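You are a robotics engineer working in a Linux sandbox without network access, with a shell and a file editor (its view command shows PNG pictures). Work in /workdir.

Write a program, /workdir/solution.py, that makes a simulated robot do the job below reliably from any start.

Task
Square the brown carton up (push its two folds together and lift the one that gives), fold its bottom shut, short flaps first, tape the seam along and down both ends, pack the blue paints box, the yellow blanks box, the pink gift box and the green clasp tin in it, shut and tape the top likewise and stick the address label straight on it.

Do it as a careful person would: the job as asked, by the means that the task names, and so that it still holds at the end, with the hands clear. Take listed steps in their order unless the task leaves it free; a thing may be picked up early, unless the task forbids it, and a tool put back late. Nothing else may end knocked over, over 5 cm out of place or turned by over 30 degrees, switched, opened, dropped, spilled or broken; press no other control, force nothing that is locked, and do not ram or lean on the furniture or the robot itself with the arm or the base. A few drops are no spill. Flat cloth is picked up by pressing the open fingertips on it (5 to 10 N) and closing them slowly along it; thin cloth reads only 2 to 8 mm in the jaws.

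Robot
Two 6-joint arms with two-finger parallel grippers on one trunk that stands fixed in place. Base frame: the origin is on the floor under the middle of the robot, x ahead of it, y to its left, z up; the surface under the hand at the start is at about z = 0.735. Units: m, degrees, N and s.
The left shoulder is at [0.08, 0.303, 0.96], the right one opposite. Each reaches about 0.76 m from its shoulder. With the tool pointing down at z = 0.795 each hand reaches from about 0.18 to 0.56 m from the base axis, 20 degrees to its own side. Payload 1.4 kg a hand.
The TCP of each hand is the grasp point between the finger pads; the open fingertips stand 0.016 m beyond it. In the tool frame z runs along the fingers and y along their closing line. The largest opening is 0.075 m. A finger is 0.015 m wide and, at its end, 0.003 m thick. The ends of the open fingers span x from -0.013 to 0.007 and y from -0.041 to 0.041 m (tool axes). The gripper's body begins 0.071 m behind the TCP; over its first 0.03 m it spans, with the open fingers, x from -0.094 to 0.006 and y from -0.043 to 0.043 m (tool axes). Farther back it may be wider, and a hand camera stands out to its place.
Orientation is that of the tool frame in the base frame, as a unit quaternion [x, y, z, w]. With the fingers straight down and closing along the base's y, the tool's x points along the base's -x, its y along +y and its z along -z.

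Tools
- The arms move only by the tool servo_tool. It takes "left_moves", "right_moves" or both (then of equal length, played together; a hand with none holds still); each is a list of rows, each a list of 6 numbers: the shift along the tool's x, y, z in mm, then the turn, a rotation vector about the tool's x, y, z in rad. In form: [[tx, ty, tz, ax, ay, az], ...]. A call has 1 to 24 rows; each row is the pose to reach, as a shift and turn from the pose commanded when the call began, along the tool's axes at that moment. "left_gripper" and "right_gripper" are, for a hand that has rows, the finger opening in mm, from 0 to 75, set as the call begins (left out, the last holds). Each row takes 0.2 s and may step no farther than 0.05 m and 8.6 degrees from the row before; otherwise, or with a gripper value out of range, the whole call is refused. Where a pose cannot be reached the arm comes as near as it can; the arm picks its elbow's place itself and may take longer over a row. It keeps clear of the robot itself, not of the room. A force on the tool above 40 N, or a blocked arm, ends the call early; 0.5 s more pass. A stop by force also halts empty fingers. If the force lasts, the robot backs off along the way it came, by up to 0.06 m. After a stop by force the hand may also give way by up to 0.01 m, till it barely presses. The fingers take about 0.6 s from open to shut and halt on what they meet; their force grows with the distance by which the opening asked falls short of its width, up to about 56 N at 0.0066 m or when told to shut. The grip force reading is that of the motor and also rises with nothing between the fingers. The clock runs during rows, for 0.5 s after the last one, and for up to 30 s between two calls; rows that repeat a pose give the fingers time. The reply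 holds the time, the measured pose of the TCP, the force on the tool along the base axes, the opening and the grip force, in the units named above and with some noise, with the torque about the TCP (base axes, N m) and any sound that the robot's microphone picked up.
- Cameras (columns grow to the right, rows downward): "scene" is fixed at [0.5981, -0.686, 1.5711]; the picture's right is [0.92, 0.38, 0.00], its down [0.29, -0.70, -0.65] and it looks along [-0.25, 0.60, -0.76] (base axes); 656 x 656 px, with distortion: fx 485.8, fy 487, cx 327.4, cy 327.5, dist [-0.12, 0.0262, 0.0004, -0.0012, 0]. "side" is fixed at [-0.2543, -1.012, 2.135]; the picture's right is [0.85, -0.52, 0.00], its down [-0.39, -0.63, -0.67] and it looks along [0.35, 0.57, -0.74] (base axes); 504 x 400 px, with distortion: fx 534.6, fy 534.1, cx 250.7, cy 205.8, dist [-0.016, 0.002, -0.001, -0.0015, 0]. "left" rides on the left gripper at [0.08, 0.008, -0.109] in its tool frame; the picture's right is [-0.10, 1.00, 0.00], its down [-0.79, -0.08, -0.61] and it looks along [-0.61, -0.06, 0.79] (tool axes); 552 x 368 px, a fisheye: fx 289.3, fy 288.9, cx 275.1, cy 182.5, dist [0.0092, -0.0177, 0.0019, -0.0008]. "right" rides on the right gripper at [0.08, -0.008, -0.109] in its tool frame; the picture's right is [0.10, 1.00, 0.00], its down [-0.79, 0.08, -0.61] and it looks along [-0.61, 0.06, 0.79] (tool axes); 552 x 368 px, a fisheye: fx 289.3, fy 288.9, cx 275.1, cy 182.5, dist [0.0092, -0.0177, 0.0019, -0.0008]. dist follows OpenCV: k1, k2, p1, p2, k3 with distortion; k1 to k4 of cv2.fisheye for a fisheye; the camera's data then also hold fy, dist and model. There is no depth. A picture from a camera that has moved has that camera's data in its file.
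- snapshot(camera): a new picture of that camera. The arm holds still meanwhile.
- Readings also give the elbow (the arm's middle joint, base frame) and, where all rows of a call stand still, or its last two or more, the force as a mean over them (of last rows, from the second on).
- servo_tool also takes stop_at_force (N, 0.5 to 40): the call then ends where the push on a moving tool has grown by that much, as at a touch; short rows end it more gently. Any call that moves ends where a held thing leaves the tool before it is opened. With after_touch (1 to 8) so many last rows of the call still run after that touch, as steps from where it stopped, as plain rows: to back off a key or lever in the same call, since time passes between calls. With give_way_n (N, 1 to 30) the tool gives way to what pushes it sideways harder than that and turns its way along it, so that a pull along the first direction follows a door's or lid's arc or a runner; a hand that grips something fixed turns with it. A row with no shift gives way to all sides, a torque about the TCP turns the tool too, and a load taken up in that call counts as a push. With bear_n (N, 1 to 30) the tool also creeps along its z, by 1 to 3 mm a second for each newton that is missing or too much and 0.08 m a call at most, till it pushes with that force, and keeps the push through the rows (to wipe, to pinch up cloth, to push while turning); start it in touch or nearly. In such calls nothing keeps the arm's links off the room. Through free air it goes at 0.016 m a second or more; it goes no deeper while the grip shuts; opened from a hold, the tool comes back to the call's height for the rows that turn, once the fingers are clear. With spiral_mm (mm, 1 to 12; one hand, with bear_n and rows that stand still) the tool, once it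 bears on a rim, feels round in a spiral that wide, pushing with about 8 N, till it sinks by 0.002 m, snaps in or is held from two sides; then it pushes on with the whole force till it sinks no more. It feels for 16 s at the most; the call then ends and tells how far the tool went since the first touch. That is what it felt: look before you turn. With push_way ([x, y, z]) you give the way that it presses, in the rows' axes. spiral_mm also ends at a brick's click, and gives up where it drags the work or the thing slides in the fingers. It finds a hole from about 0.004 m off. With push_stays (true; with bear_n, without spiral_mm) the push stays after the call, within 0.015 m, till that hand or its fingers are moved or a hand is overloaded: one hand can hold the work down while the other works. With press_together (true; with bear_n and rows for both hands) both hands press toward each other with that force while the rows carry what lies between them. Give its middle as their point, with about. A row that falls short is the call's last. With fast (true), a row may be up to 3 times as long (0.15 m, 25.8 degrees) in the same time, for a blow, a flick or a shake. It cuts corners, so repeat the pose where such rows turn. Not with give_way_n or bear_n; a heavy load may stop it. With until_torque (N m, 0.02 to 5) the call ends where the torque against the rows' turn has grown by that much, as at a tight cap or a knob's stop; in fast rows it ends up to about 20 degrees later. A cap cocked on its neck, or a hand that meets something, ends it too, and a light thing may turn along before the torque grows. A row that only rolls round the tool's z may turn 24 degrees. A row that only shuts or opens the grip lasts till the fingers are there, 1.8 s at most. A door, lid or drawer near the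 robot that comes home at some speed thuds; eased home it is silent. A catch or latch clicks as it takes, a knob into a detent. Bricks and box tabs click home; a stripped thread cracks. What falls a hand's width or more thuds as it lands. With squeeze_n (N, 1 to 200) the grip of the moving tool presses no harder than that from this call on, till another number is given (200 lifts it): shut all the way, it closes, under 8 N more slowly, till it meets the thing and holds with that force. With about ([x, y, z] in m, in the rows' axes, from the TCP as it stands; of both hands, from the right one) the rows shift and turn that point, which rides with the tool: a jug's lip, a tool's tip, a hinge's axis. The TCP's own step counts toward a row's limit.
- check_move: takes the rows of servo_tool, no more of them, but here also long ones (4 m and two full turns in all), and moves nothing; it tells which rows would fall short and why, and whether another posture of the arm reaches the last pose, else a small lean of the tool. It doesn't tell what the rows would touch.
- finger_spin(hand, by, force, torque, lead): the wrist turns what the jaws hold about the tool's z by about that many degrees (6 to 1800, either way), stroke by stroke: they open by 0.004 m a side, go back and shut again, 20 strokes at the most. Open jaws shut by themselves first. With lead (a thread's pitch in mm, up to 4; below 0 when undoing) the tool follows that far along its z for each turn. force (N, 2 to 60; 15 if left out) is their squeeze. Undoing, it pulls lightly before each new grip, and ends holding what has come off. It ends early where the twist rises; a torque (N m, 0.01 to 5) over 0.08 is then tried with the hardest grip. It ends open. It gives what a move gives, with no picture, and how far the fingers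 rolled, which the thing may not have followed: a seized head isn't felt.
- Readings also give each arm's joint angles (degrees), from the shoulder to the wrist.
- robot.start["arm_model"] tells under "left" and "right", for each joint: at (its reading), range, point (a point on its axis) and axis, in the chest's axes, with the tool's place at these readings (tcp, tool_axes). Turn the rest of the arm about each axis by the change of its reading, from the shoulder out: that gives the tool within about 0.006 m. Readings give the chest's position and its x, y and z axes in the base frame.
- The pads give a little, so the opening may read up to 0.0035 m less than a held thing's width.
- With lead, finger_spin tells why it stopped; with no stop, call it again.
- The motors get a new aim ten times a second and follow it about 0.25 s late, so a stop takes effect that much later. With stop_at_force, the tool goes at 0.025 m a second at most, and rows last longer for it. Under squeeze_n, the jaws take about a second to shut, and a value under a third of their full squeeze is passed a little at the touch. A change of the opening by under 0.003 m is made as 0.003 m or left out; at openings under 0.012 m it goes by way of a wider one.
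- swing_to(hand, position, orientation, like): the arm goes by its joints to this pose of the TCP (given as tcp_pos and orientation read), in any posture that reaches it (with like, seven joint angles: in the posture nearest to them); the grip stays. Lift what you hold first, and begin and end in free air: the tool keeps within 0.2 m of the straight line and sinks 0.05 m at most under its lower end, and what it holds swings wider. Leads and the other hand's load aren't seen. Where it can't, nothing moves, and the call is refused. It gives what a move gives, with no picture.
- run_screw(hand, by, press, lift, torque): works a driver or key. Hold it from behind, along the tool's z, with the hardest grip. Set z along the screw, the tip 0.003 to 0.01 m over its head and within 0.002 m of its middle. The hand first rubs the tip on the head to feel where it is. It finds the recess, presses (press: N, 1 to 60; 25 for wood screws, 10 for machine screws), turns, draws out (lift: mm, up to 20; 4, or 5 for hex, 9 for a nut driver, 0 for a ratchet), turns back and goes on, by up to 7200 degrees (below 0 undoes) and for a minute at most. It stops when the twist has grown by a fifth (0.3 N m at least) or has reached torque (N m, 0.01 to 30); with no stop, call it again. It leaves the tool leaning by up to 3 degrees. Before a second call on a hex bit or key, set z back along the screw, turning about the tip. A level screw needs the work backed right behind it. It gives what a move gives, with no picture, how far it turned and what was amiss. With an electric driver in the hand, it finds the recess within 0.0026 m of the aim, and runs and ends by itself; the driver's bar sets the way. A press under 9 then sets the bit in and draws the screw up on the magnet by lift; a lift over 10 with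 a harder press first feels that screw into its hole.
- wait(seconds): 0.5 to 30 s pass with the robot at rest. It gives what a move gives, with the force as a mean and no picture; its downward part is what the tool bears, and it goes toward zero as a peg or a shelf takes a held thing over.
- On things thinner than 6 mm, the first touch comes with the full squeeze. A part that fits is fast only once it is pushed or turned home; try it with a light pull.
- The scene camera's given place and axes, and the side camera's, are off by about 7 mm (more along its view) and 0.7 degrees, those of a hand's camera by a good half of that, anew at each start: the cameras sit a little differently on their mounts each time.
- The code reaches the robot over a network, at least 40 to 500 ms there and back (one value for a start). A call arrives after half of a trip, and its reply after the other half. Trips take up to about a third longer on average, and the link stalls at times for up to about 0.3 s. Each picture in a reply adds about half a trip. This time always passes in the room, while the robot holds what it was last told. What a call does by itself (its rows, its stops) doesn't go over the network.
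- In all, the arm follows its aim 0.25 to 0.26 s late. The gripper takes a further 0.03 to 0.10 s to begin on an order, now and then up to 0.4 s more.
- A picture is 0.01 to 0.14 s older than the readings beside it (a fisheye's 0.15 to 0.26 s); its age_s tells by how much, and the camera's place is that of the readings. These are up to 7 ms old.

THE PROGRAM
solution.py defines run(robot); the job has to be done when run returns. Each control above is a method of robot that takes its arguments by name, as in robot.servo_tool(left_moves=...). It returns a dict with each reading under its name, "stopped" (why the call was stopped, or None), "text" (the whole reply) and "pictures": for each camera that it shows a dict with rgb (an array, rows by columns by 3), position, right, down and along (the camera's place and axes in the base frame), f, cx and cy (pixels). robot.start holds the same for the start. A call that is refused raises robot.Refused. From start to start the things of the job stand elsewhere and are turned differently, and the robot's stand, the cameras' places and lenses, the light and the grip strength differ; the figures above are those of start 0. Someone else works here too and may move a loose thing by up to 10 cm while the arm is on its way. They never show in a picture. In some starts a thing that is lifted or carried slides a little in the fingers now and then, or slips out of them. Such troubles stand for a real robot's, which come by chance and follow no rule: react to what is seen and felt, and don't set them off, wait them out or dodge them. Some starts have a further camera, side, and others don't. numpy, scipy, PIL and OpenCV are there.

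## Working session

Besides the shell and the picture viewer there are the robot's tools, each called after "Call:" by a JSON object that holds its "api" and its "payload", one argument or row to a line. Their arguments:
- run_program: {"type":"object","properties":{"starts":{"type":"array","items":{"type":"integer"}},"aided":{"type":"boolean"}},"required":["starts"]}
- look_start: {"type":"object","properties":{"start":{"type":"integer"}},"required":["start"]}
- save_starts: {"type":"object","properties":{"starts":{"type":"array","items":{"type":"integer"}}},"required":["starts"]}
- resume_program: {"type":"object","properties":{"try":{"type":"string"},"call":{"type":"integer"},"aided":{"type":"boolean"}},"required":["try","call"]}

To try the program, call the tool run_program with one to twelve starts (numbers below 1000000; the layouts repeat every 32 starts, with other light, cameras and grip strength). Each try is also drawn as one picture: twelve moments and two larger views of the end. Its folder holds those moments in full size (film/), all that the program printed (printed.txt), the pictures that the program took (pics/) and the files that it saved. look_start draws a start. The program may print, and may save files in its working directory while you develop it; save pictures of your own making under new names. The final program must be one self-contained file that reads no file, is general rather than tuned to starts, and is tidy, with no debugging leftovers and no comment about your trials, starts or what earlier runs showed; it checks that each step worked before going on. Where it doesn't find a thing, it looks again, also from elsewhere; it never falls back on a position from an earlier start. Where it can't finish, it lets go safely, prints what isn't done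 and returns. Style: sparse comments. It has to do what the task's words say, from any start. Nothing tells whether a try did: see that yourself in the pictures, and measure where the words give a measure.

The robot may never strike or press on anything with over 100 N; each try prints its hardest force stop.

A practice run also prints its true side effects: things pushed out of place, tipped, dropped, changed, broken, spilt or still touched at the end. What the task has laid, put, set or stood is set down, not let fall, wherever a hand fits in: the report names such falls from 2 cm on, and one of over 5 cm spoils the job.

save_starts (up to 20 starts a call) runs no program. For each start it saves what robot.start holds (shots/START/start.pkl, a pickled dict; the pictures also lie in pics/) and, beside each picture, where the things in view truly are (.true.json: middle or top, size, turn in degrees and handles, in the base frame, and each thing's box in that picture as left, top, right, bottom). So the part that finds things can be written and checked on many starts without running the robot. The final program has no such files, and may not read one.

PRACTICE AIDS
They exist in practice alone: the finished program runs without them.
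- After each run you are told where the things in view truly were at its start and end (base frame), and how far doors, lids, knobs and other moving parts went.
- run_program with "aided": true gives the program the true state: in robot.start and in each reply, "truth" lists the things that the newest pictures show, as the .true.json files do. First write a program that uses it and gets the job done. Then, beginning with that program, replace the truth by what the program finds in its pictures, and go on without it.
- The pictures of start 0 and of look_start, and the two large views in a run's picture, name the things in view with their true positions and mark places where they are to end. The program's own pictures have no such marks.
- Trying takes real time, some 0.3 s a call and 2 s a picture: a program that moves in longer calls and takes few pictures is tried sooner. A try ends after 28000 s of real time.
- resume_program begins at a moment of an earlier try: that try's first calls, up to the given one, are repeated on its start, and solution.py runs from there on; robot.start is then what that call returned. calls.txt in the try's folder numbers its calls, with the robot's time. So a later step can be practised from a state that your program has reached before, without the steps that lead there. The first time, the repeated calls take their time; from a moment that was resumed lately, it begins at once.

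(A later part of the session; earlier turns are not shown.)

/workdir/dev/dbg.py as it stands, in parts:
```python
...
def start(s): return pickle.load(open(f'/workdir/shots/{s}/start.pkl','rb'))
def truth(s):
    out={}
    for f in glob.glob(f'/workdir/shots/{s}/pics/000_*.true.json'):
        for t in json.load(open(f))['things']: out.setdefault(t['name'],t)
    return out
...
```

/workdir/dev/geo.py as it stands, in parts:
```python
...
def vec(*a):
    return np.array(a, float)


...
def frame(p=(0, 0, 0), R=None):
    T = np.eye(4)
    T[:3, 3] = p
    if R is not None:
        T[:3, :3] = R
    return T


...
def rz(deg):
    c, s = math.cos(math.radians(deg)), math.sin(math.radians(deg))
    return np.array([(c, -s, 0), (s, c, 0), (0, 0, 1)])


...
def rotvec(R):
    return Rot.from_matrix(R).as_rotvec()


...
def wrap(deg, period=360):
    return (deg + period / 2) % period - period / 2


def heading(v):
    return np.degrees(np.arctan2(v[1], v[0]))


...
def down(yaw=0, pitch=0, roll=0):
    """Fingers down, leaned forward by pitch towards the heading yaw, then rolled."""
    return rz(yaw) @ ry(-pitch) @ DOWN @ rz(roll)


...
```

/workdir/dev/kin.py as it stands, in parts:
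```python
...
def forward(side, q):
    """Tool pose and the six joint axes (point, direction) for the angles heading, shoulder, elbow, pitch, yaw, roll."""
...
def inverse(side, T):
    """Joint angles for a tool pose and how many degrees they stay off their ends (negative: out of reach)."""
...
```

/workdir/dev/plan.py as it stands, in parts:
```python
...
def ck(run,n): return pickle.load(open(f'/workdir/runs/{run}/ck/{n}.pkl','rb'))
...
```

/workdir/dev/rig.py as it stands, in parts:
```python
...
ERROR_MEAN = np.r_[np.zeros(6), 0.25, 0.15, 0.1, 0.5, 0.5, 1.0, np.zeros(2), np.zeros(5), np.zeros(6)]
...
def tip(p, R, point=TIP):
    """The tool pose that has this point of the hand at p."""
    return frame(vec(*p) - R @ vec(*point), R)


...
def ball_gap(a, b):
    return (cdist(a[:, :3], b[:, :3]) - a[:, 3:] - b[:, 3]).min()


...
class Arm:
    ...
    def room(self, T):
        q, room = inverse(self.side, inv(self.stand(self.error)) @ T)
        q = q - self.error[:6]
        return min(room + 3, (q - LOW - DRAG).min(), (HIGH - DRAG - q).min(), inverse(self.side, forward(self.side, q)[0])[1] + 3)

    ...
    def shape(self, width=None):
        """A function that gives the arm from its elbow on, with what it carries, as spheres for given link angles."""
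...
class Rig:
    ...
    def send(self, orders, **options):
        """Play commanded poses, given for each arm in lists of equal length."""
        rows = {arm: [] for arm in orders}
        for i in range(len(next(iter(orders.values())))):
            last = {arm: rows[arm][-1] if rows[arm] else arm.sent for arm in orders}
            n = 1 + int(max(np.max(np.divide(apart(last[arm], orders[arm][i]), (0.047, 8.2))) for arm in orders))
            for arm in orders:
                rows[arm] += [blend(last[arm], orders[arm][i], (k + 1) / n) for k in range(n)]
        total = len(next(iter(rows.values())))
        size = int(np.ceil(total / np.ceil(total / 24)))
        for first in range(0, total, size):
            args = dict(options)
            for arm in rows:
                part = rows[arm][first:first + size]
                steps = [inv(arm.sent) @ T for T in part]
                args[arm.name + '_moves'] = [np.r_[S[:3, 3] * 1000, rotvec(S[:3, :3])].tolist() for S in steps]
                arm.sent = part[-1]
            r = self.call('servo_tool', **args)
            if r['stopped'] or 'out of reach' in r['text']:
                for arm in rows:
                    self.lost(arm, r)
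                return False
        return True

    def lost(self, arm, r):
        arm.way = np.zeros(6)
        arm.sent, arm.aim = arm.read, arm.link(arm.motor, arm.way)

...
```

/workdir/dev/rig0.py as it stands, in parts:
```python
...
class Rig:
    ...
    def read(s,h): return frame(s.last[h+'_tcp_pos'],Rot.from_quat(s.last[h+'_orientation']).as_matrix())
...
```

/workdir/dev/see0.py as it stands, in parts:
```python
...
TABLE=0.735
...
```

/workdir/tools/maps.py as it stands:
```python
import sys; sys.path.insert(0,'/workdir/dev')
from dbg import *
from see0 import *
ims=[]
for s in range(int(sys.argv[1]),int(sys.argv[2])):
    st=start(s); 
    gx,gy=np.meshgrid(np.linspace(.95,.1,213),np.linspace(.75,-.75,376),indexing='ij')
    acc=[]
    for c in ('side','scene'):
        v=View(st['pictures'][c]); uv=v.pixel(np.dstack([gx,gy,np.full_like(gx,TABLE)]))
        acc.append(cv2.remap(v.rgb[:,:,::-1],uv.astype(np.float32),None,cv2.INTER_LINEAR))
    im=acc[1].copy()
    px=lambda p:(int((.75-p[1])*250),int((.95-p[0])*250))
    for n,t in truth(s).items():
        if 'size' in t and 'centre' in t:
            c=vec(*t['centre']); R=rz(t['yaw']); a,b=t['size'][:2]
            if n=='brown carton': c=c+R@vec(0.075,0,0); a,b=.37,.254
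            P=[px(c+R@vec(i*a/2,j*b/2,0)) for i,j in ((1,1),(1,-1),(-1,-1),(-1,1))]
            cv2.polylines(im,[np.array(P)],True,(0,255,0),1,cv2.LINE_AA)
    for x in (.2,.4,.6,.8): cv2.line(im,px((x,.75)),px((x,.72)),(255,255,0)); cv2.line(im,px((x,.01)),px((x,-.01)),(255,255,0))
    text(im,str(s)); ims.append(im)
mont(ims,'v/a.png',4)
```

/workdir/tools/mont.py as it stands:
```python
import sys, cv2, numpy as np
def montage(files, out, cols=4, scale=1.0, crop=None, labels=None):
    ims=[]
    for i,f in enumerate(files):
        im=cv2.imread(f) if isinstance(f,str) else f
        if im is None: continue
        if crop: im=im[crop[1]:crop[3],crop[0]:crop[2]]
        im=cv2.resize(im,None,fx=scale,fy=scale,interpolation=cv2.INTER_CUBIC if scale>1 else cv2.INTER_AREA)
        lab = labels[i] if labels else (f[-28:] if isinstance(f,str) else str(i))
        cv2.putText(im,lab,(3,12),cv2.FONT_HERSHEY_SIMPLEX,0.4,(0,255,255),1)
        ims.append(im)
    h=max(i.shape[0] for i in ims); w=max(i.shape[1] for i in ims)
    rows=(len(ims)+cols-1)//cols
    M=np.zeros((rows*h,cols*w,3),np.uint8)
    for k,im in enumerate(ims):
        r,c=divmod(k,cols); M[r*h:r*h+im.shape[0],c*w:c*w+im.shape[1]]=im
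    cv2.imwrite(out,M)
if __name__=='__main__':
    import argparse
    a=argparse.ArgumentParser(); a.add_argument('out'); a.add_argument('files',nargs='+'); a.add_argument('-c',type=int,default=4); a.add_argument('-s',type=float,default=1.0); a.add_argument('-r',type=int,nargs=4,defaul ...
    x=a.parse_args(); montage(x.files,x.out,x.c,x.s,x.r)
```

View /workdir/v/a.png

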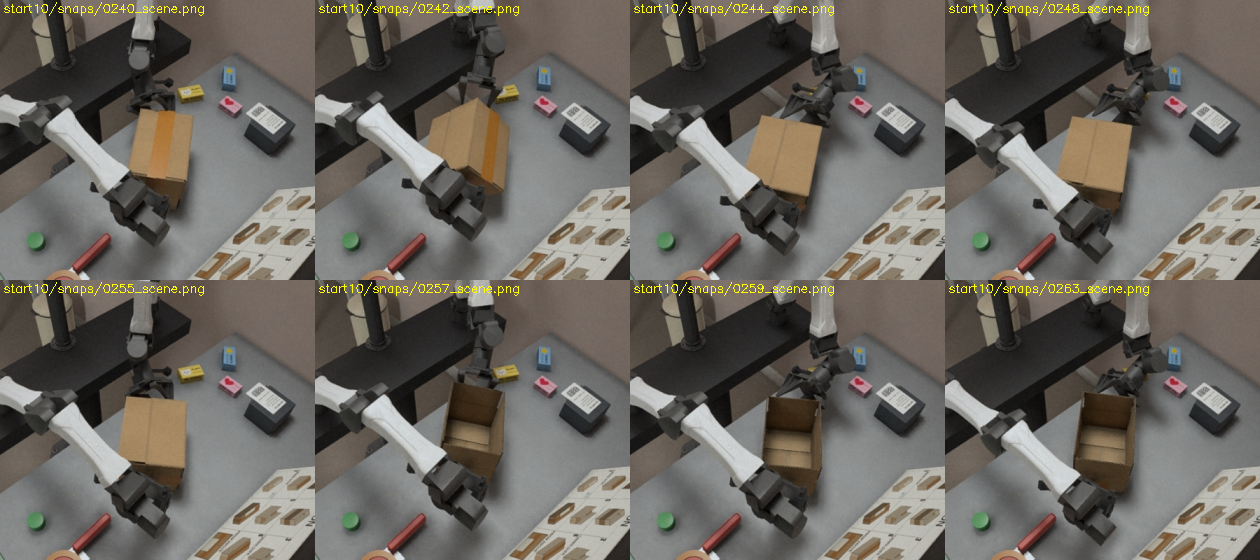

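```bash
cd /workdir; grep ' l ' runs/047_start10/trace.txt | grep roll | cut -c1-200 | sed 's/ F .*//'; python3 tools/mont.py v/a.png runs/047_start10/snaps/0240_scene.png runs/047_start10/snaps/0244_scene.png runs/047_start10/snaps/0259_scene.png -c 3 -s 1.8 -r 310 60 540 320
```

```text
234 234 roll/travel l 18 ok q [-53.   8. 166. -54.  27.  37.] dq [  2.6   4.2  -5.4 -11.8  -1.1   5.3] push [0. 0. 0.] P [-33.5  11.7   4.4]
235 235 roll/settle l 1 ok q [-53.   8. 166. -54.  27.  37.] dq [  1.4   5.2   0.6 -14.9  -0.7   4.5] push [0. 0. 0.] P [-45.8  13.6  10.8]
236 236 roll/settle l 1 ok q [-53.   8. 166. -54.  27.  37.] dq [-0.7 -1.7 -4.8 -3.3  0.6  0.6] push [0. 0. 0.] P [-39.3  14.5   4.7]
237 237 roll/settle l 1 ok q [-53.   8. 166. -54.  27.  37.] dq [ 3.6  4.1 -4.7  5.6 -1.9 -1.4] push [0. 0. 0.] P [-45.3  12.9  24.6]
238 238 roll/move l 4 ok q [-52.  13. 159. -52.  27.  37.] dq [ 3.1  1.1 -4.7  3.3 -2.  -0.5] push [ 0.6 -0.8 -0. ] P [-33.9  10.5  16.4]
239 239 roll/move l 2 ok q [-52.  13. 159. -52.  27.  37.] dq [ 2.8  1.1 -4.9  3.6 -2.2 -0.2] push [ 3.8 -4.7 -0. ] P [-28.8   6.9  15.7]
241 241 roll/move l 12 ok q [-30.  -3. 145. -12. -16.  13.] dq [ 0.1 -1.2 -2.9  0.9 -2.5 -4.7] push [ 3.8 -4.7 -0. ] P [ 3.1 -4.1 -7.2]
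243 243 roll/move l 9 ok q [-13.  27. 136. -21. -56.  -6.] dq [ -1.9  -0.7  -4.2  -3.5  -3.5 -15.9] push [ 3.8 -4.7 -0. ] P [-3.7  9.6 -7.2]
245 245 roll/move l 3 ok q [-13.  30. 136. -25. -56.  -6.] dq [ -1.9  -0.4  -4.6  -4.1  -4.8 -17. ] push [ 3.8 -4.7 -0. ] P [-3.3  9.3 -9. ]
246 246 roll/move l 2 ok q [-13.  30. 136. -24. -56.  -6.] dq [ -1.9  -0.4  -4.5  -4.2  -5.1 -17.1] push [ 0. -0. -0.] P [ -6.6  13.9 -10.8]
247 247 roll/move l 1 ok q [-10.  27. 140. -22. -58.  -1.] dq [ -3.9  -0.1  -3.2  -8.2  -3.9 -16.8] push [ 0. -0. -0.] P [-9.3 25.8 -6.7]
249 249 roll/travel l 12 ok q [-51.  26. 164. -70.  25.  38.] dq [ 2.4 -0.9 -6.8  1.4 -2.3  1.2] push [ 0. -0. -0.] P [-33.2  13.    9.3]
250 250 roll/settle l 1 ok q [-51.  26. 164. -70.  25.  38.] dq [ 1.2  3.1 -0.3 -3.1  1.2  3.8] push [ 0. -0. -0.] P [-43.2  11.3  16.4]
251 251 roll/settle l 1 ok q [-51.  26. 164. -70.  25.  38.] dq [ 0.1  2.8 -0.  -6.9 -2.5  0.3] push [ 0. -0. -0.] P [-45.6  17.2  20.9]
252 252 roll/settle l 1 ok q [-51.  26. 164. -70.  25.  38.] dq [ 0.1  0.7  0.5 -4.9 -1.8 -0.2] push [ 0. -0. -0.] P [-44.2  15.3  16.6]
253 253 roll/move l 4 ok q [-51.  27. 157. -65.  25.  38.] dq [ 0.4 -1.1 -2.7  0.6  0.7  0. ] push [ 0.6 -0.8 -0. ] P [-25.1   7.5  10.2]
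254 254 roll/move l 2 ok q [-51.  27. 157. -65.  25.  38.] dq [ 0.3 -1.1 -3.   1.   0.5  0. ] push [ 3.8 -4.7 -0. ] P [-22.    4.3  10.9]
256 256 roll/move l 12 ok q [-29.   6. 147. -22. -18.  14.] dq [-1.9 -1.5 -0.2 -1.7 -1.8 -4.7] push [ 3.8 -4.7 -0. ] P [ 0.2 -1.  -1.5]
258 258 roll/move l 9 ok q [-11.  31. 134. -21. -57.  -3.] dq [ -4.2  -2.3  -0.8 -10.2  -7.4 -16.8] push [ 3.8 -4.7 -0. ] P [ -1.5  10.2 -11.7]
260 260 roll/move l 3 ok q [-11.  34. 134. -24. -57.  -3.] dq [ -4.2  -2.9  -1.  -11.3 -11.  -18.7] push [ 3.8 -4.7 -0. ] P [  0.3   8.9 -16.9]
261 261 roll/move l 2 ok q [-11.  34. 134. -23. -57.  -3.] dq [ -4.2  -3.   -0.9 -11.1 -10.  -18.8] push [ 0. -0. -0.] P [ -3.4  14.1 -18.3]
262 262 roll/move l 1 ok q [ -8.  31. 137. -21. -59.   1.] dq [ -5.8  -1.2  -0.1 -15.1  -6.3 -17.2] push [ 0. -0. -0.] P [ -7.8  25.7 -11.4]
```

View /workdir/v/a.png

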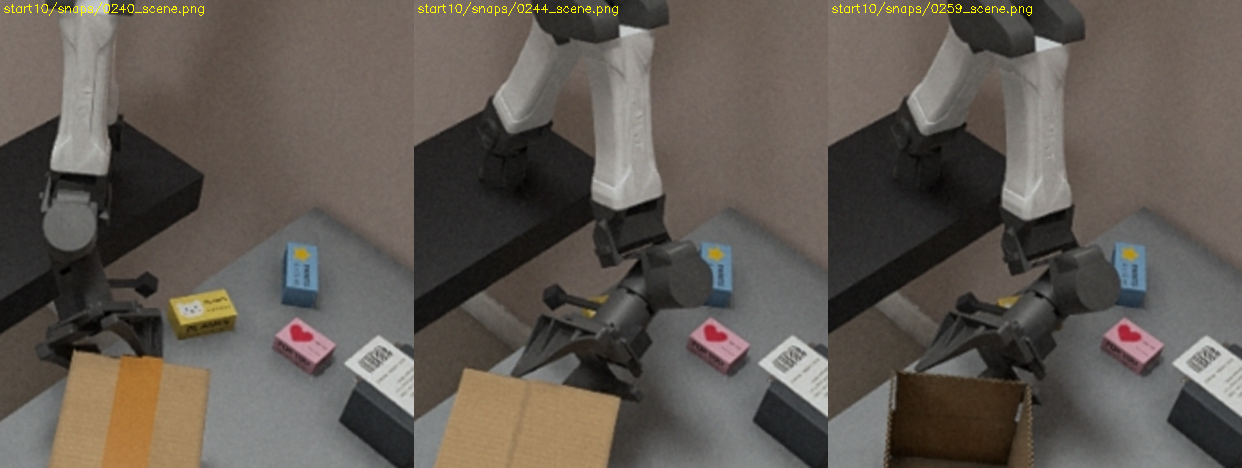

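```bash
cd /workdir; grep ' l ' runs/047_start10/trace.txt | grep roll | sed 's/.* F //' | tr '\n' ' '; python3 - <<'E'
import sys; sys.path.insert(0,'/workdir/dev')
from plan import *
g=ck('047_start10',263); L,R=g.arms
f=L.shape(.07)
for q in ([-53,8,166,-54,27,37],[-52,13,159,-52,27,37],[-51,27,157,-65,25,38],[-30,-3,145,-12,-16,13],[-29,6,147,-22,-18,14],[-13,27,136,-21,-56,-6],[-15,26,132,-24,-60,-22],[-11,34,134,-24,-57,-3]):
    b=f(vec(*q)); cam=b[-11:-10]; T,P,A=forward(1,vec(*q))
    print(q,'cam',cam[0,:3].round(3),'cam-forearm',round(ball_gap(cam,b[-7:])*1000),'wrist',P[4].round(3),'knuckle',P[3].round(3),'low',round((b[:,2]-b[:,3]).min()-TABLE,3))
E
```

```text
[-0.3 -0.1  3.7] w 0.0695 [1.  0.7 2.5] w 0.0695 [ 0.3  1.2 -0.5] w 0.0695 [ 0.4 -0.8  1.8] w 0.0695 [-4.8  6.9  1.2] w 0.0695 [-6.1  9.9  0. ] w 0.0695 [-8.6  7.4 -0.5] w 0.0695 [-11.2   8.9   1.5] w 0.0695 [-8.7  9.5  2.6] w 0.0695 [-0.9  1.2 -3.6] w 0.0695 [ 1.9 -0.1 -2.2] w 0.0695 [0.7 0.2 0.4] w 0.0695 [0.9 0.2 4.1] w 0.0695 [ 1.3 -0.1 -3.8] w 0.0695 [ 1.9 -0.9 -4. ] w 0.0695 [-5.8  5.3  2.1] w 0.0695 [-8.7  9.6  1.5] w 0.0695 [-9.9  8.1 -0.7] w 0.0695 [-12.2   8.7   4.1] w 0.0691 [-13.7  12.3   8.4] w 0.0688 [-4.6  3.2  2.3] w 0.0691 [ 1.  -1.  -2.7] w 0.0695 [-53, 8, 166, -54, 27, 37] cam [0.233 0.232 0.852] cam-forearm 88 wrist [0.184 0.135 0.947] knuckle [0.145 0.187 0.984] low 0.078
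[-52, 13, 159, -52, 27, 37] cam [0.253 0.21  0.851] cam-forearm 88 wrist [0.206 0.113 0.946] knuckle [0.166 0.164 0.983] low 0.077
[-51, 27, 157, -65, 25, 38] cam [0.265 0.203 0.816] cam-forearm 89 wrist [0.216 0.108 0.911] knuckle [0.175 0.158 0.947] low 0.043
[-30, -3, 145, -12, -16, 13] cam [0.261 0.206 0.887] cam-forearm 100 wrist [0.286 0.17  1.02 ] knuckle [0.237 0.198 1.068] low 0.13
[-29, 6, 147, -22, -18, 14] cam [0.268 0.207 0.85 ] cam-forearm 100 wrist [0.294 0.17  0.983] knuckle [0.246 0.197 1.032] low 0.093
[-13, 27, 136, -21, -56, -6] cam [0.268 0.207 0.827] cam-forearm 90 wrist [0.366 0.229 0.92 ] knuckle [0.322 0.24  0.979] low 0.052
[-15, 26, 132, -24, -60, -22] cam [0.276 0.178 0.867] cam-forearm 81 wrist [0.385 0.213 0.941] knuckle [0.333 0.227 0.993] low 0.091
[-11, 34, 134, -24, -57, -3] cam [0.278 0.217 0.798] cam-forearm 91 wrist [0.375 0.239 0.892] knuckle [0.332 0.247 0.952] low 0.024
```

```bash
cd /workdir; python3 - <<'E'
import sys; sys.path.insert(0,'/workdir/dev')
from plan import *
for run,n in (('046_start10',201),('047_start10',221),('047_start10',233),('047_start10',248),('047_start10',263)):
  g=ck(run,n)
  for a in g.arms:
    D=a.read@inv(a.sent); print(n,a.name[0],'dp',((a.read-a.sent)[:3,3]*1000).round(0),'rot',np.degrees(rotvec(D[:3,:3])).round(1),'dq',(a.motor-inverse(a.side,a.sent)[0]).round(1),'trim',a.trim.round(1))
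E
grep -n ' l ' runs/047_start10/trace.txt | head -3 | cut -c1-200; sed -n 230,240p runs/047_start10/calls.txt
```

```text
201 l dp [ 36. -29.  55.] rot [ -8.8 -10.   -0.9] dq [ 0.4 -4.9 -4.  -4.4 -1.5  0.8] trim [0. 0. 0. 0. 0. 0.]
201 r dp [ 15.  -2. -51.] rot [-1.3  7.2 -1.4] dq [ 0.5  3.6 -0.2  6.2 -1.5 -3.7] trim [0.  0.1 0.  0.  0.  0. ]
221 l dp [ 36. -29.  55.] rot [ -8.9 -10.1  -0.8] dq [ 0.3 -5.  -3.9 -4.6 -1.4  0.6] trim [0. 0. 0. 0. 0. 0.]
221 r dp [ 10.   3. -44.] rot [-1.2  6.7  1.1] dq [-0.4  2.4  2.2  1.9  1.4  1. ] trim [ 0.  -0.2  0.2  0.2  0.   0. ]
233 l dp [ 32. -21.  62.] rot [ -9.7 -12.4   0.4] dq [ 0.7 -5.5 -2.  -8.4 -1.1 -0.5] trim [0. 0. 0. 0. 0. 0.]
233 r dp [ -5.   1. -12.] rot [-0.1  1.1 -0.4] dq [ 0.1  0.8  1.5 -1.1  0.   0.6] trim [ 0.   0.3 -0.1  0.   0.   0. ]
248 l dp [ 46. -41.  36.] rot [-7.7 -6.4  0.8] dq [ -4.2   1.3  -4.  -19.5  -2.3 -16.4] trim [ 0.   0.   0.   9.1  0.  -2.6]
248 r dp [11.  1.  6.] rot [-0.9 -3.4 -0.7] dq [ 0.3 -1.8  1.3 -3.6 -1.3  1.3] trim [ 0.1 -0.4  0.2  0.   0.   0. ]
263 l dp [ 44. -44.  43.] rot [-9.8 -6.2 -1. ] dq [ -4.3   1.6  -4.5 -20.8  -4.7 -17.5] trim [-1.8 -1.4  3.6  3.5  0.  -1.9]
263 r dp [15.  1.  4.] rot [-1.3 -3.5 -1.2] dq [ 0.2 -0.9 -0.4 -3.5 -1.9  2.1] trim [ 0.  -0.8  0.6  0.   0.   0. ]
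25:231 231 _run_code/move l 2 ok q [-36.  12. 106.  33.  -8.  13.] dq [ 0.3 -2.5 -0.8 -4.8  0.6 -1.6] push [0. 0. 0.] P [-0.3 -0.8 -6.3] F [ 0.1 -0.2 -1.2] w 0.0506
26:232 232 _run_code/move l 2 ok q [-35.   5. 107.  40.  -8.  14.] dq [ 1.  -6.9 -1.2 -6.2 -2.7  1.7] push [0. 0. 0.] P [  5.2  -6.8 -17.7] F [ 1.8 -2.8  1.7] w 0.0506
27:234 234 roll/travel l 18 ok q [-53.   8. 166. -54.  27.  37.] dq [  2.6   4.2  -5.4 -11.8  -1.1   5.3] push [0. 0. 0.] P [-33.5  11.7   4.4] F [-0.3 -0.1  3.7] w 0.0695
230 332.1 s servo_tool
231 333.2 s servo_tool
232 334.3 s servo_tool
233 334.5 s snapshot
234 340.1 s servo_tool
235 341.2 s servo_tool
236 342.1 s servo_tool
237 343.2 s servo_tool
238 344.9 s servo_tool
239 346.0 s servo_tool
240 346.2 s snapshot
```

```bash
cd /workdir; python3 - <<'E'
s=open('dev/rig.py').read()
s=s.replace("""                for arm in rows:
                    self.lost(arm, r)""","""                for arm in self.arms if r['stopped'] else rows:
                    self.lost(arm, r)""")
open('dev/rig.py','w').write(s)
E
cat > /tmp/s3.py <<'E'
import sys; sys.path.insert(0,'/workdir/dev')
from plan import *
from dbg import truth
g=ck('047_start10',263); L,R=g.arms
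for a in g.arms: a.error=ERROR_MEAN
for s in range(32):
    T=truth(s); o=[]
    for k,lean in (('blue paints box',22),('yellow blanks box',22),('pink gift box',-5),('green clasp tin',0)):
        t=T.get(k)
        if not t: o.append(k[:4]+' --'); continue
        c=vec(*t['centre']); arm=L if c[1]>0 else R; d=c[:2]-(0.06,.3*arm.side); h=heading(d)
        best=max(min(arm.room(tip(c+(0,0,z),down(t['yaw']+f,lean))) for z in (0,.05)) for f in (0,180)) if k[0]!='g' else arm.room(tip(c,down(h,0)))
        o.append('%s r%.2f a%4d m%4d'%(k[:2],np.hypot(*d),wrap(t['yaw']-h,180),best))
    t=T.get('address label'); c=vec(*t['centre']); d=c[:2]-(.06,.3)
    print('%2d'%s,' | '.join(o),'| lab r%.2f h%d y%d'%(np.hypot(*d),heading(d),t['yaw']))
E
python3 /tmp/s3.py
```

```text
 0 bl r0.27 a  54 m  30 | ye r0.40 a  62 m  47 | pi r0.38 a  23 m  26 | gr r0.32 a  24 m  49 | lab r0.55 h1 y-91
 1 bl r0.64 a  22 m -75 | ye r0.45 a  79 m  31 | pi r0.52 a  55 m  -4 | gr r0.51 a  81 m -24 | lab r0.62 h9 y-90
 2 bl r0.42 a   3 m  61 | ye r0.29 a  30 m  30 | pi r0.45 a   7 m   6 | gr r0.30 a -44 m  51 | lab r0.54 h5 y-83
 3 bl r0.29 a -85 m  22 | ye r0.27 a -87 m  19 | pi r0.34 a -75 m  39 | gr r0.42 a  11 m  33 | lab r0.56 h-10 y-88
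 4 bl r0.54 a -69 m   2 | ye r0.59 a  68 m -51 | pi r0.72 a  40 m-189 | gr r0.40 a -54 m  37 | lab r0.73 h7 y-82
 5 bl r0.37 a  67 m  42 | ye r0.22 a -74 m  22 | pi r0.35 a  10 m  29 | gr r0.35 a -16 m  45 | lab r0.48 h-10 y-83
 6 bl r0.46 a -28 m  52 | ye r0.36 a  78 m  31 | pi r0.46 a  87 m  26 | gr r0.55 a -68 m -72 | lab r0.58 h16 y-98
 7 bl r0.43 a  23 m  57 | ye r0.32 a  26 m  36 | pi r0.27 a  74 m  42 | gr r0.31 a -82 m  51 | lab r0.55 h16 y-67
 8 bl r0.32 a -68 m  40 | ye r0.33 a -25 m  38 | pi r0.45 a  31 m   9 | gr r0.46 a  -5 m  21 | lab r0.55 h-6 y-90
 9 bl r0.36 a -41 m  50 | ye r0.26 a  42 m  23 | pi r0.22 a  55 m  34 | gr r0.26 a -53 m  45 | lab r0.55 h5 y-89
10 bl r0.33 a -84 m  23 | ye r0.23 a  61 m  22 | pi r0.37 a  -9 m  26 | gr r0.35 a  87 m  44 | lab r0.51 h9 y-90
11 bl r0.31 a   8 m  32 | ye r0.20 a -53 m  13 | pi r0.24 a  32 m  42 | gr r0.45 a -57 m  26 | lab r0.55 h-13 y-78
12 bl r0.32 a  72 m  36 | ye r0.37 a   6 m  47 | pi r0.18 a  -1 m  30 | gr r0.29 a -61 m  52 | lab r0.46 h10 y-90
13 bl r0.27 a -39 m  26 | ye r0.31 a -82 m  26 | pi r0.43 a -25 m  15 | gr r0.28 a -21 m  49 | lab r0.51 h9 y-90
14 bl r0.36 a  42 m  50 | ye r0.25 a -88 m  18 | pi r0.32 a  37 m  35 | gr r0.34 a -54 m  47 | lab r0.57 h-8 y-99
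15 bl r0.66 a   9 m -98 | ye r0.46 a  47 m  46 | pi r0.41 a  55 m  25 | gr r0.36 a  60 m  44 | lab r0.54 h21 y-117
16 bl r0.40 a -87 m  22 | ye r0.26 a  79 m  27 | pi r0.55 a -39 m -23 | gr r0.47 a  29 m  19 | lab r0.52 h-1 y-92
17 bl r0.54 a  48 m  22 | ye r0.37 a -64 m  46 | pi r0.51 a -87 m  12 | gr r0.33 a  50 m  48 | lab r0.60 h3 y-90
18 bl r0.54 a -31 m  32 | ye r0.45 a  20 m  56 | pi r0.54 a  74 m   2 | gr r0.46 a  -6 m  24 | lab r0.65 h-6 y-88
19 bl r0.45 a -66 m  38 | ye r0.32 a  84 m  23 | pi r0.35 a -22 m  29 | gr r0.48 a   1 m  16 | lab r0.56 h-11 y-112
20 bl r0.36 a -16 m  44 | ye r0.22 a -70 m  20 | pi r0.43 a -87 m  30 | gr r0.28 a -30 m  50 | lab r0.50 h3 y-90
21 bl r0.37 a -36 m  51 | ye r0.33 a  64 m  45 | pi r0.43 a   8 m  12 | gr r0.50 a  28 m -11 | lab r0.57 h-14 y-111
22 bl r0.40 a  76 m  33 | ye r0.31 a  30 m  34 | pi r0.42 a  74 m  27 | gr r0.29 a  51 m  52 | lab r0.55 h3 y-90
23 bl r0.41 a -79 m  30 | ye r0.29 a -68 m  37 | pi r0.35 a -14 m  30 | gr r0.30 a  25 m  52 | lab r0.51 h9 y-90
24 bl r0.33 a -10 m  37 | ye r0.21 a -25 m  10 | pi r0.39 a -53 m  27 | gr r0.30 a  -3 m  51 | lab r0.50 h16 y-96
25 bl r0.31 a   7 m  32 | ye r0.22 a -31 m  13 | pi r0.39 a  81 m  34 | gr r0.32 a -89 m  49 | lab r0.46 h10 y-90
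26 bl r0.35 a -32 m  46 | ye r0.34 a -72 m  37 | pi r0.55 a  44 m -17 | gr r0.35 a  30 m  46 | lab r0.50 h10 y-94
27 bl r0.36 a -45 m  50 | ye r0.54 a -54 m  21 | pi r0.28 a -44 m  40 | gr r0.30 a  46 m  51 | lab r0.51 h16 y-85
28 bl r0.30 a -48 m  34 | ye r0.21 a -40 m  12 | pi r0.34 a  50 m  35 | gr r0.38 a  22 m  41 | lab r0.50 h2 y-57
29 bl r0.42 a  -4 m  61 | ye r0.31 a  62 m  41 | pi r0.38 a  70 m  33 | gr r0.38 a  76 m  39 | lab r0.55 h12 y-86
30 bl r0.44 a   0 m  59 | ye r0.33 a  64 m  45 | pi r0.50 a -22 m -37 | gr r0.33 a  21 m  48 | lab r0.60 h7 y-90
31 bl r0.33 a  78 m  30 | ye r0.50 a -55 m  35 | pi r0.46 a  54 m  14 | gr r0.52 a  16 m -35 | lab r0.57 h-3 y-63
```

```bash
cd /workdir; cat > /tmp/s4.py <<'E'
import sys; sys.path.insert(0,'/workdir/dev')
from plan import *
g=ck('047_start10',263); L,R=g.arms
for a in g.arms: a.error=ERROR_MEAN
def room(arm,B,x,y,lean,tilt):
    Rm=B[:3,:3]@rx(tilt)@down(180 if arm is L else 0,lean)
    return round(min(arm.room(tip(at(B,(x,y,z)),Rm)) for z in (.025,.085)))
for s in (90,112,135):
  print('s',s,' end near/far | inner L near0/near/far | inner R near/far')
  for x in (.38,.43,.48):
    for y in (-.06,0,.06,.12):
        B=frame((x,y,TABLE),rz(s))
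        print('  ',x,y,room(L,B,-.06,.037,30,15),room(L,B,-.06,-.037,30,-15),'|',room(L,B,0,.015,-4,0),room(L,B,0,.037,-4,15),room(L,B,0,-.037,-4,-15),'|',room(R,B,.025,.037,10,15),room(R,B,.025,-.037,10,-15))
E
python3 /tmp/s4.py; python3 tools/maps.py 0 12; ls v
```

```text
s 90  end near/far | inner L near0/near/far | inner R near/far
   0.38 -0.06 36 62 | 1 -26 14 | 22 52
   0.38 0 41 67 | 17 1 30 | 16 46
   0.38 0.06 42 60 | 26 10 39 | 2 36
   0.38 0.12 40 52 | 31 16 46 | -49 -7
   0.43 -0.06 14 54 | -32 -66 -20 | 12 47
   0.43 0 30 61 | 8 -17 23 | 2 39
   0.43 0.06 33 58 | 19 0 34 | -37 12
   0.43 0.12 32 52 | 26 8 42 | -90 -41
   0.48 -0.06 -31 15 | -74 -112 -60 | -6 39
   0.48 0 7 52 | -23 -61 -9 | -37 19
   0.48 0.06 21 55 | 9 -18 26 | -83 -27
   0.48 0.12 22 49 | 18 -4 35 | -137 -81
s 112  end near/far | inner L near0/near/far | inner R near/far
   0.38 -0.06 51 62 | -14 -28 -8 | 16 43
   0.38 0 55 69 | 13 3 20 | 10 48
   0.38 0.06 57 61 | 22 12 31 | -5 40
   0.38 0.12 55 51 | 28 17 38 | -52 9
   0.43 -0.06 32 53 | -52 -71 -45 | 7 39
   0.43 0 46 64 | -4 -22 7 | -3 42
   0.43 0.06 49 69 | 14 0 25 | -36 27
   0.43 0.12 48 64 | 22 8 33 | -91 -25
   0.48 -0.06 -12 14 | -96 -119 -87 | -8 35
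   0.48 0 26 54 | -45 -70 -35 | -34 32
   0.48 0.06 38 62 | -5 -29 8 | -82 -12
   0.48 0.12 39 65 | 12 -8 25 | -137 -64
s 135  end near/far | inner L near0/near/far | inner R near/far
   0.38 -0.06 59 57 | -23 -20 -23 | 13 20
   0.38 0 65 66 | 9 9 10 | 6 26
   0.38 0.06 64 62 | 19 17 22 | -7 31
   0.38 0.12 56 52 | 26 21 30 | -47 22
   0.43 -0.06 45 46 | -64 -64 -63 | 5 16
   0.43 0 58 61 | -14 -18 -12 | -5 22
   0.43 0.06 61 68 | 10 5 14 | -29 27
   0.43 0.12 62 65 | 18 12 24 | -85 -11
   0.48 -0.06 3 7 | -111 -114 -108 | -7 12
   0.48 0 41 49 | -61 -68 -57 | -25 18
   0.48 0.06 52 61 | -19 -30 -14 | -73 0
   0.48 0.12 54 67 | 6 -7 13 | -129 -50
a.png
b.png
```

```bash
cd /workdir; cat tools/maps.py; cat > /tmp/s5.py <<'E'
import sys; sys.path.insert(0,'/workdir/dev')
from geo import *
from dbg import truth,start
for s in range(32):
    T=truth(s); t=T['brown carton']; C=frame(t['centre'],rz(t['yaw']+90))@frame((0,-.075,0)); f=lambda k:'%3d,%4d'%tuple(np.round(vec(*T[k]['centre'][:2])*100)) if k in T else '   --   '
    st=start(s); p=st['pictures']['scene']['position']
    print('%2d C%3d,%4d y%4d | lab%s | bl%s ye%s pi%s | gun%s y%4d tin%s | cam %.1f %.1f %.1f %s'%(s,C[0,3]*100,C[1,3]*100,heading(C[:3,0]),f('address label'),f('blue paints box'),f('yellow blanks box'),f('pink gift box'),f('red tape gun'),T['red tape gun']['yaw'],f('green clasp tin'),*p,'S' if 'side' in st['pictures'] else ''))
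E
python3 /tmp/s5.py
```

```text
import sys; sys.path.insert(0,'/workdir/dev')
from dbg import *
from see0 import *
ims=[]
for s in range(int(sys.argv[1]),int(sys.argv[2])):
    st=start(s); 
    gx,gy=np.meshgrid(np.linspace(.95,.1,213),np.linspace(.75,-.75,376),indexing='ij')
    acc=[]
    for c in ('side','scene'):
        v=View(st['pictures'][c]); uv=v.pixel(np.dstack([gx,gy,np.full_like(gx,TABLE)]))
        acc.append(cv2.remap(v.rgb[:,:,::-1],uv.astype(np.float32),None,cv2.INTER_LINEAR))
    im=acc[1].copy()
    px=lambda p:(int((.75-p[1])*250),int((.95-p[0])*250))
    for n,t in truth(s).items():
        if 'size' in t and 'centre' in t:
            c=vec(*t['centre']); R=rz(t['yaw']); a,b=t['size'][:2]
            if n=='brown carton': c=c+R@vec(0.075,0,0); a,b=.37,.254
            P=[px(c+R@vec(i*a/2,j*b/2,0)) for i,j in ((1,1),(1,-1),(-1,-1),(-1,1))]
            cv2.polylines(im,[np.array(P)],True,(0,255,0),1,cv2.LINE_AA)
    for x in (.2,.4,.6,.8): cv2.line(im,px((x,.75)),px((x,.72)),(255,255,0)); cv2.line(im,px((x,.01)),px((x,-.01)),(255,255,0))
    text(im,str(s)); ims.append(im)
mont(ims,'v/a.png',4)Traceback (most recent call last):
  File "/tmp/s5.py", line 7, in <module>
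    print('%2d C%3d,%4d y%4d | lab%s | bl%s ye%s pi%s | gun%s y%4d tin%s | cam %.1f %.1f %.1f %s'%(s,C[0,3]*100,C[1,3]*100,heading(C[:3,0]),f('address label'),f('blue paints box'),f('yellow blanks box'),f('pink gift box'),f('red tape gun'),T['red tape gun']['yaw'],f('green clasp tin'),*p,'S' if 'side' in st['pictures'] else ''))
                                                                                                                                                                                                                                                ~^^^^^^^^^^^^^^^^
KeyError: 'red tape gun'
```

View /workdir/v/a.png

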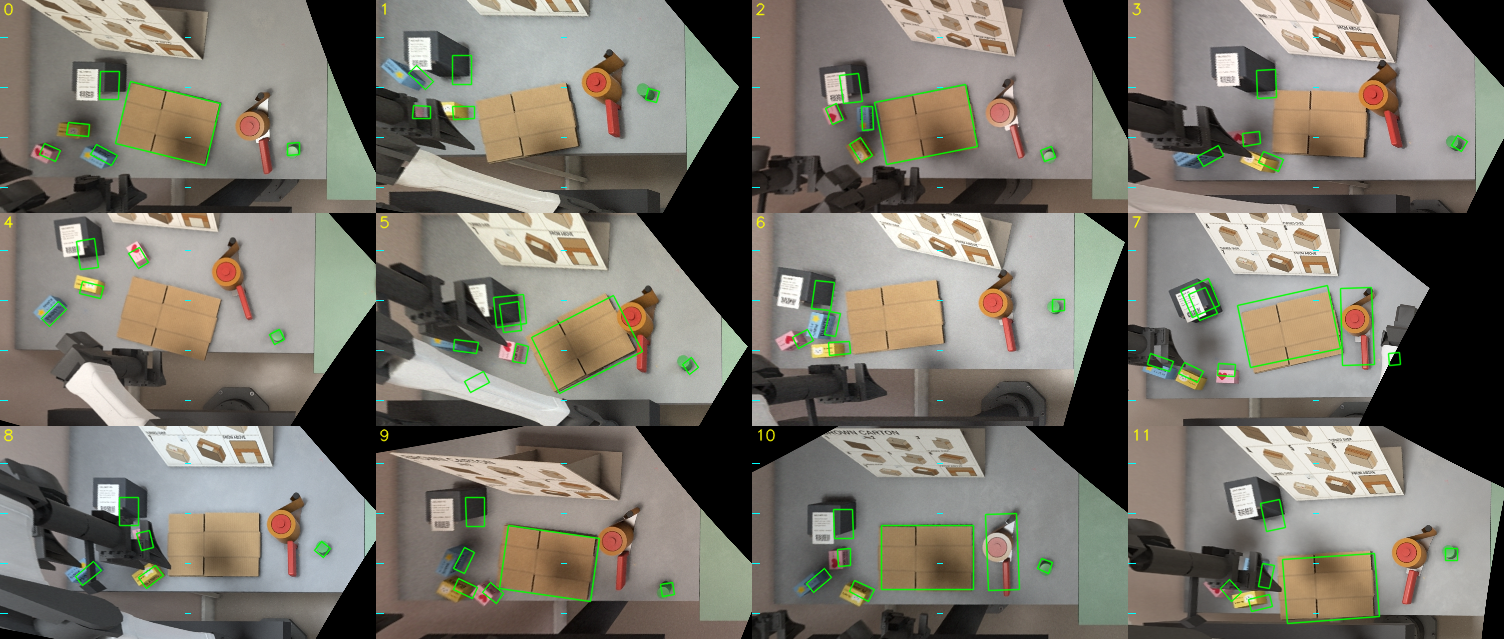

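```bash
cd /workdir; python3 tools/maps.py 12 32; sed -i "s/T\['red tape gun'\]\['yaw'\]/T.get('red tape gun',{'yaw':999})['yaw']/; s/T=truth(s); t=T\['brown carton'\]/T=truth(s); t=T.get('brown carton',{'centre':(0,0,0),'yaw':0})/" /tmp/s5.py; python3 /tmp/s5.py
```

```text
 0 C 45,   7 y -14 | lab 61,  31 | bl 33,  33 ye 43,  44 pi 34,  55 | gun   --    y 999 tin 35, -42 | cam 0.6 -0.7 1.6 S
 1 C  7,   0 y  90 | lab 67,  41 | bl 64,  57 ye 50,  40 pi 50,  57 | gun   --    y 999 tin 57, -36 | cam -0.0 -1.0 1.6 S
 2 C 45,   5 y  11 | lab 60,  35 | bl 48,  29 ye 35,  31 pi 50,  42 | gun   --    y 999 tin 33, -43 | cam 0.6 -0.5 1.7 S
 3 C  7,   0 y  90 | lab 61,  20 | bl 33,  42 ye 30,  18 pi 40,  26 | gun   --    y 999 tin 38, -57 | cam 0.1 -0.9 1.4 S
 4 C  7,   0 y  90 | lab 78,  40 | bl 55,  53 ye 64,  38 pi 77,  20 | gun   --    y 999 tin 45, -36 | cam 0.3 -0.5 1.7 S
 5 C 42,  -9 y  26 | lab 53,  21 | bl 42,  39 ye 27,  34 pi 39,  17 | gun   --    y 999 tin 34, -51 | cam -0.0 -0.8 1.4 S
 6 C  7,   0 y  90 | lab 62,  47 | bl 51,  43 ye 41,  40 pi 45,  55 | gun   --    y 999 tin 58, -48 | cam 0.4 -0.7 1.6 S
 7 C 49,  10 y  12 | lab 59,  45 | bl 35,  62 ye 31,  50 pi 32,  36 | gun 50, -17 y   2 tin 37, -32 | cam 0.2 -0.4 1.7 S
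 8 C  7,   0 y  90 | lab 61,  23 | bl 36,  40 ye 35,  15 pi 49,  17 | gun   --    y 999 tin 46, -54 | cam 0.1 -0.8 1.6 S
 9 C 39,   5 y  -8 | lab 61,  35 | bl 41,  40 ye 30,  39 pi 28,  28 | gun   --    y 999 tin 30, -42 | cam 0.8 -0.7 1.4 S
10 C 42,   4 y   0 | lab 56,  38 | bl 33,  48 ye 29,  31 pi 42,  38 | gun 45, -25 y   2 tin 39, -42 | cam 0.8 -0.4 1.7 S
11 C 30,  -6 y   4 | lab 59,  17 | bl 35,  20 ye 24,  22 pi 29,  34 | gun   --    y 999 tin 44, -55 | cam 0.3 -0.8 1.5 S
12 C  7,   0 y  90 | lab 51,  38 | bl 29,  52 ye 40,  45 pi 24,  33 | gun 40, -25 y   2 tin 34, -37 | cam 0.5 -0.7 1.5 S
13 C 42,   4 y   0 | lab 56,  38 | bl 30,  41 ye 37,  30 pi 46,  45 | gun   --    y 999 tin 29, -45 | cam 0.7 -0.7 1.6 S
14 C  7,   0 y  90 | lab 63,  21 | bl 41,  41 ye 30,  36 pi 38,  26 | gun   --    y 999 tin 34, -49 | cam 0.2 -0.8 1.5 S
15 C  7,   0 y  90 | lab 56,  50 | bl 72,  33 ye 43,  57 pi 44,  45 | gun   --    y 999 tin 41, -38 | cam 0.3 -0.6 1.7 S
16 C  7,   0 y  90 | lab 57,  29 | bl 46,  27 ye 32,  31 pi 57,  10 | gun   --    y 999 tin 49, -50 | cam 0.1 -1.0 1.8 S
17 C  7,   0 y  90 | lab 66,  33 | bl 58,  46 ye 43,  23 pi 57,  36 | gun   --    y 999 tin 36, -43 | cam 0.2 -0.7 1.6 S
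18 C  7,   0 y  90 | lab 71,  23 | bl 60,  36 ye 48,  15 pi 58,  17 | gun   --    y 999 tin 44, -55 | cam 0.4 -0.8 1.6 S
19 C  7,   0 y  90 | lab 61,  19 | bl 50,  37 ye 38,  28 pi 35,  10 | gun   --    y 999 tin 45, -57 | cam 0.8 -0.6 1.6 S
20 C 42,   0 y   0 | lab 56,  33 | bl 39,  43 ye 28,  30 pi 48,  24 | gun   --    y 999 tin 28, -47 | cam -0.1 -1.5 1.7 S
21 C  7,   0 y  90 | lab 62,  16 | bl 43,  34 ye 36,  15 pi 46,  14 | gun   --    y 999 tin 47, -59 | cam 0.8 -0.7 1.6 S
22 C 47,   0 y   0 | lab 61,  33 | bl 41,  49 ye 36,  23 pi 48,  28 | gun 50, -30 y   2 tin 33, -42 | cam -0.0 -0.5 1.7 S
23 C 42,   4 y   0 | lab 56,  38 | bl 44,  46 ye 33,  39 pi 41,  30 | gun   --    y 999 tin 32, -45 | cam -0.0 -1.1 1.6 S
24 C 36,   7 y  28 | lab 54,  44 | bl 36,  43 ye 27,  32 pi 34,  57 | gun   --    y 999 tin 35, -38 | cam 0.1 -1.1 1.6 S
25 C  7,   0 y  90 | lab 51,  38 | bl 27,  52 ye 27,  36 pi 39,  50 | gun 40, -25 y   2 tin 35, -44 | cam 0.1 -0.6 1.7 S
26 C  7,   0 y  90 | lab 56,  39 | bl 37,  47 ye 39,  35 pi 61,  25 | gun   --    y 999 tin 39, -40 | cam 0.8 -1.0 2.2 S
27 C 44,   6 y  96 | lab 55,  44 | bl 41,  36 ye 60,  32 pi 31,  43 | gun 44, -25 y   1 tin 36, -37 | cam 0.7 -0.5 1.7 S
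28 C 37,  -5 y   0 | lab 56,  32 | bl 33,  43 ye 27,  29 pi 40,  30 | gun 52, -24 y   5 tin 41, -44 | cam 0.8 -0.6 1.6 S
29 C 37,   7 y   9 | lab 60,  42 | bl 48,  35 ye 37,  35 pi 40,  47 | gun   --    y 999 tin 44, -29 | cam 0.8 0.6 1.5 S
30 C  7,   0 y  90 | lab 66,  38 | bl 43,  54 ye 37,  41 pi 56,  35 | gun   --    y 999 tin 38, -38 | cam 0.3 -0.5 1.7 S
31 C 43,   0 y  -3 | lab 63,  26 | bl 39,  26 ye 53,  46 pi 52,  29 | gun   --    y 999 tin 55, -49 | cam 0.4 -0.9 1.5 S
```

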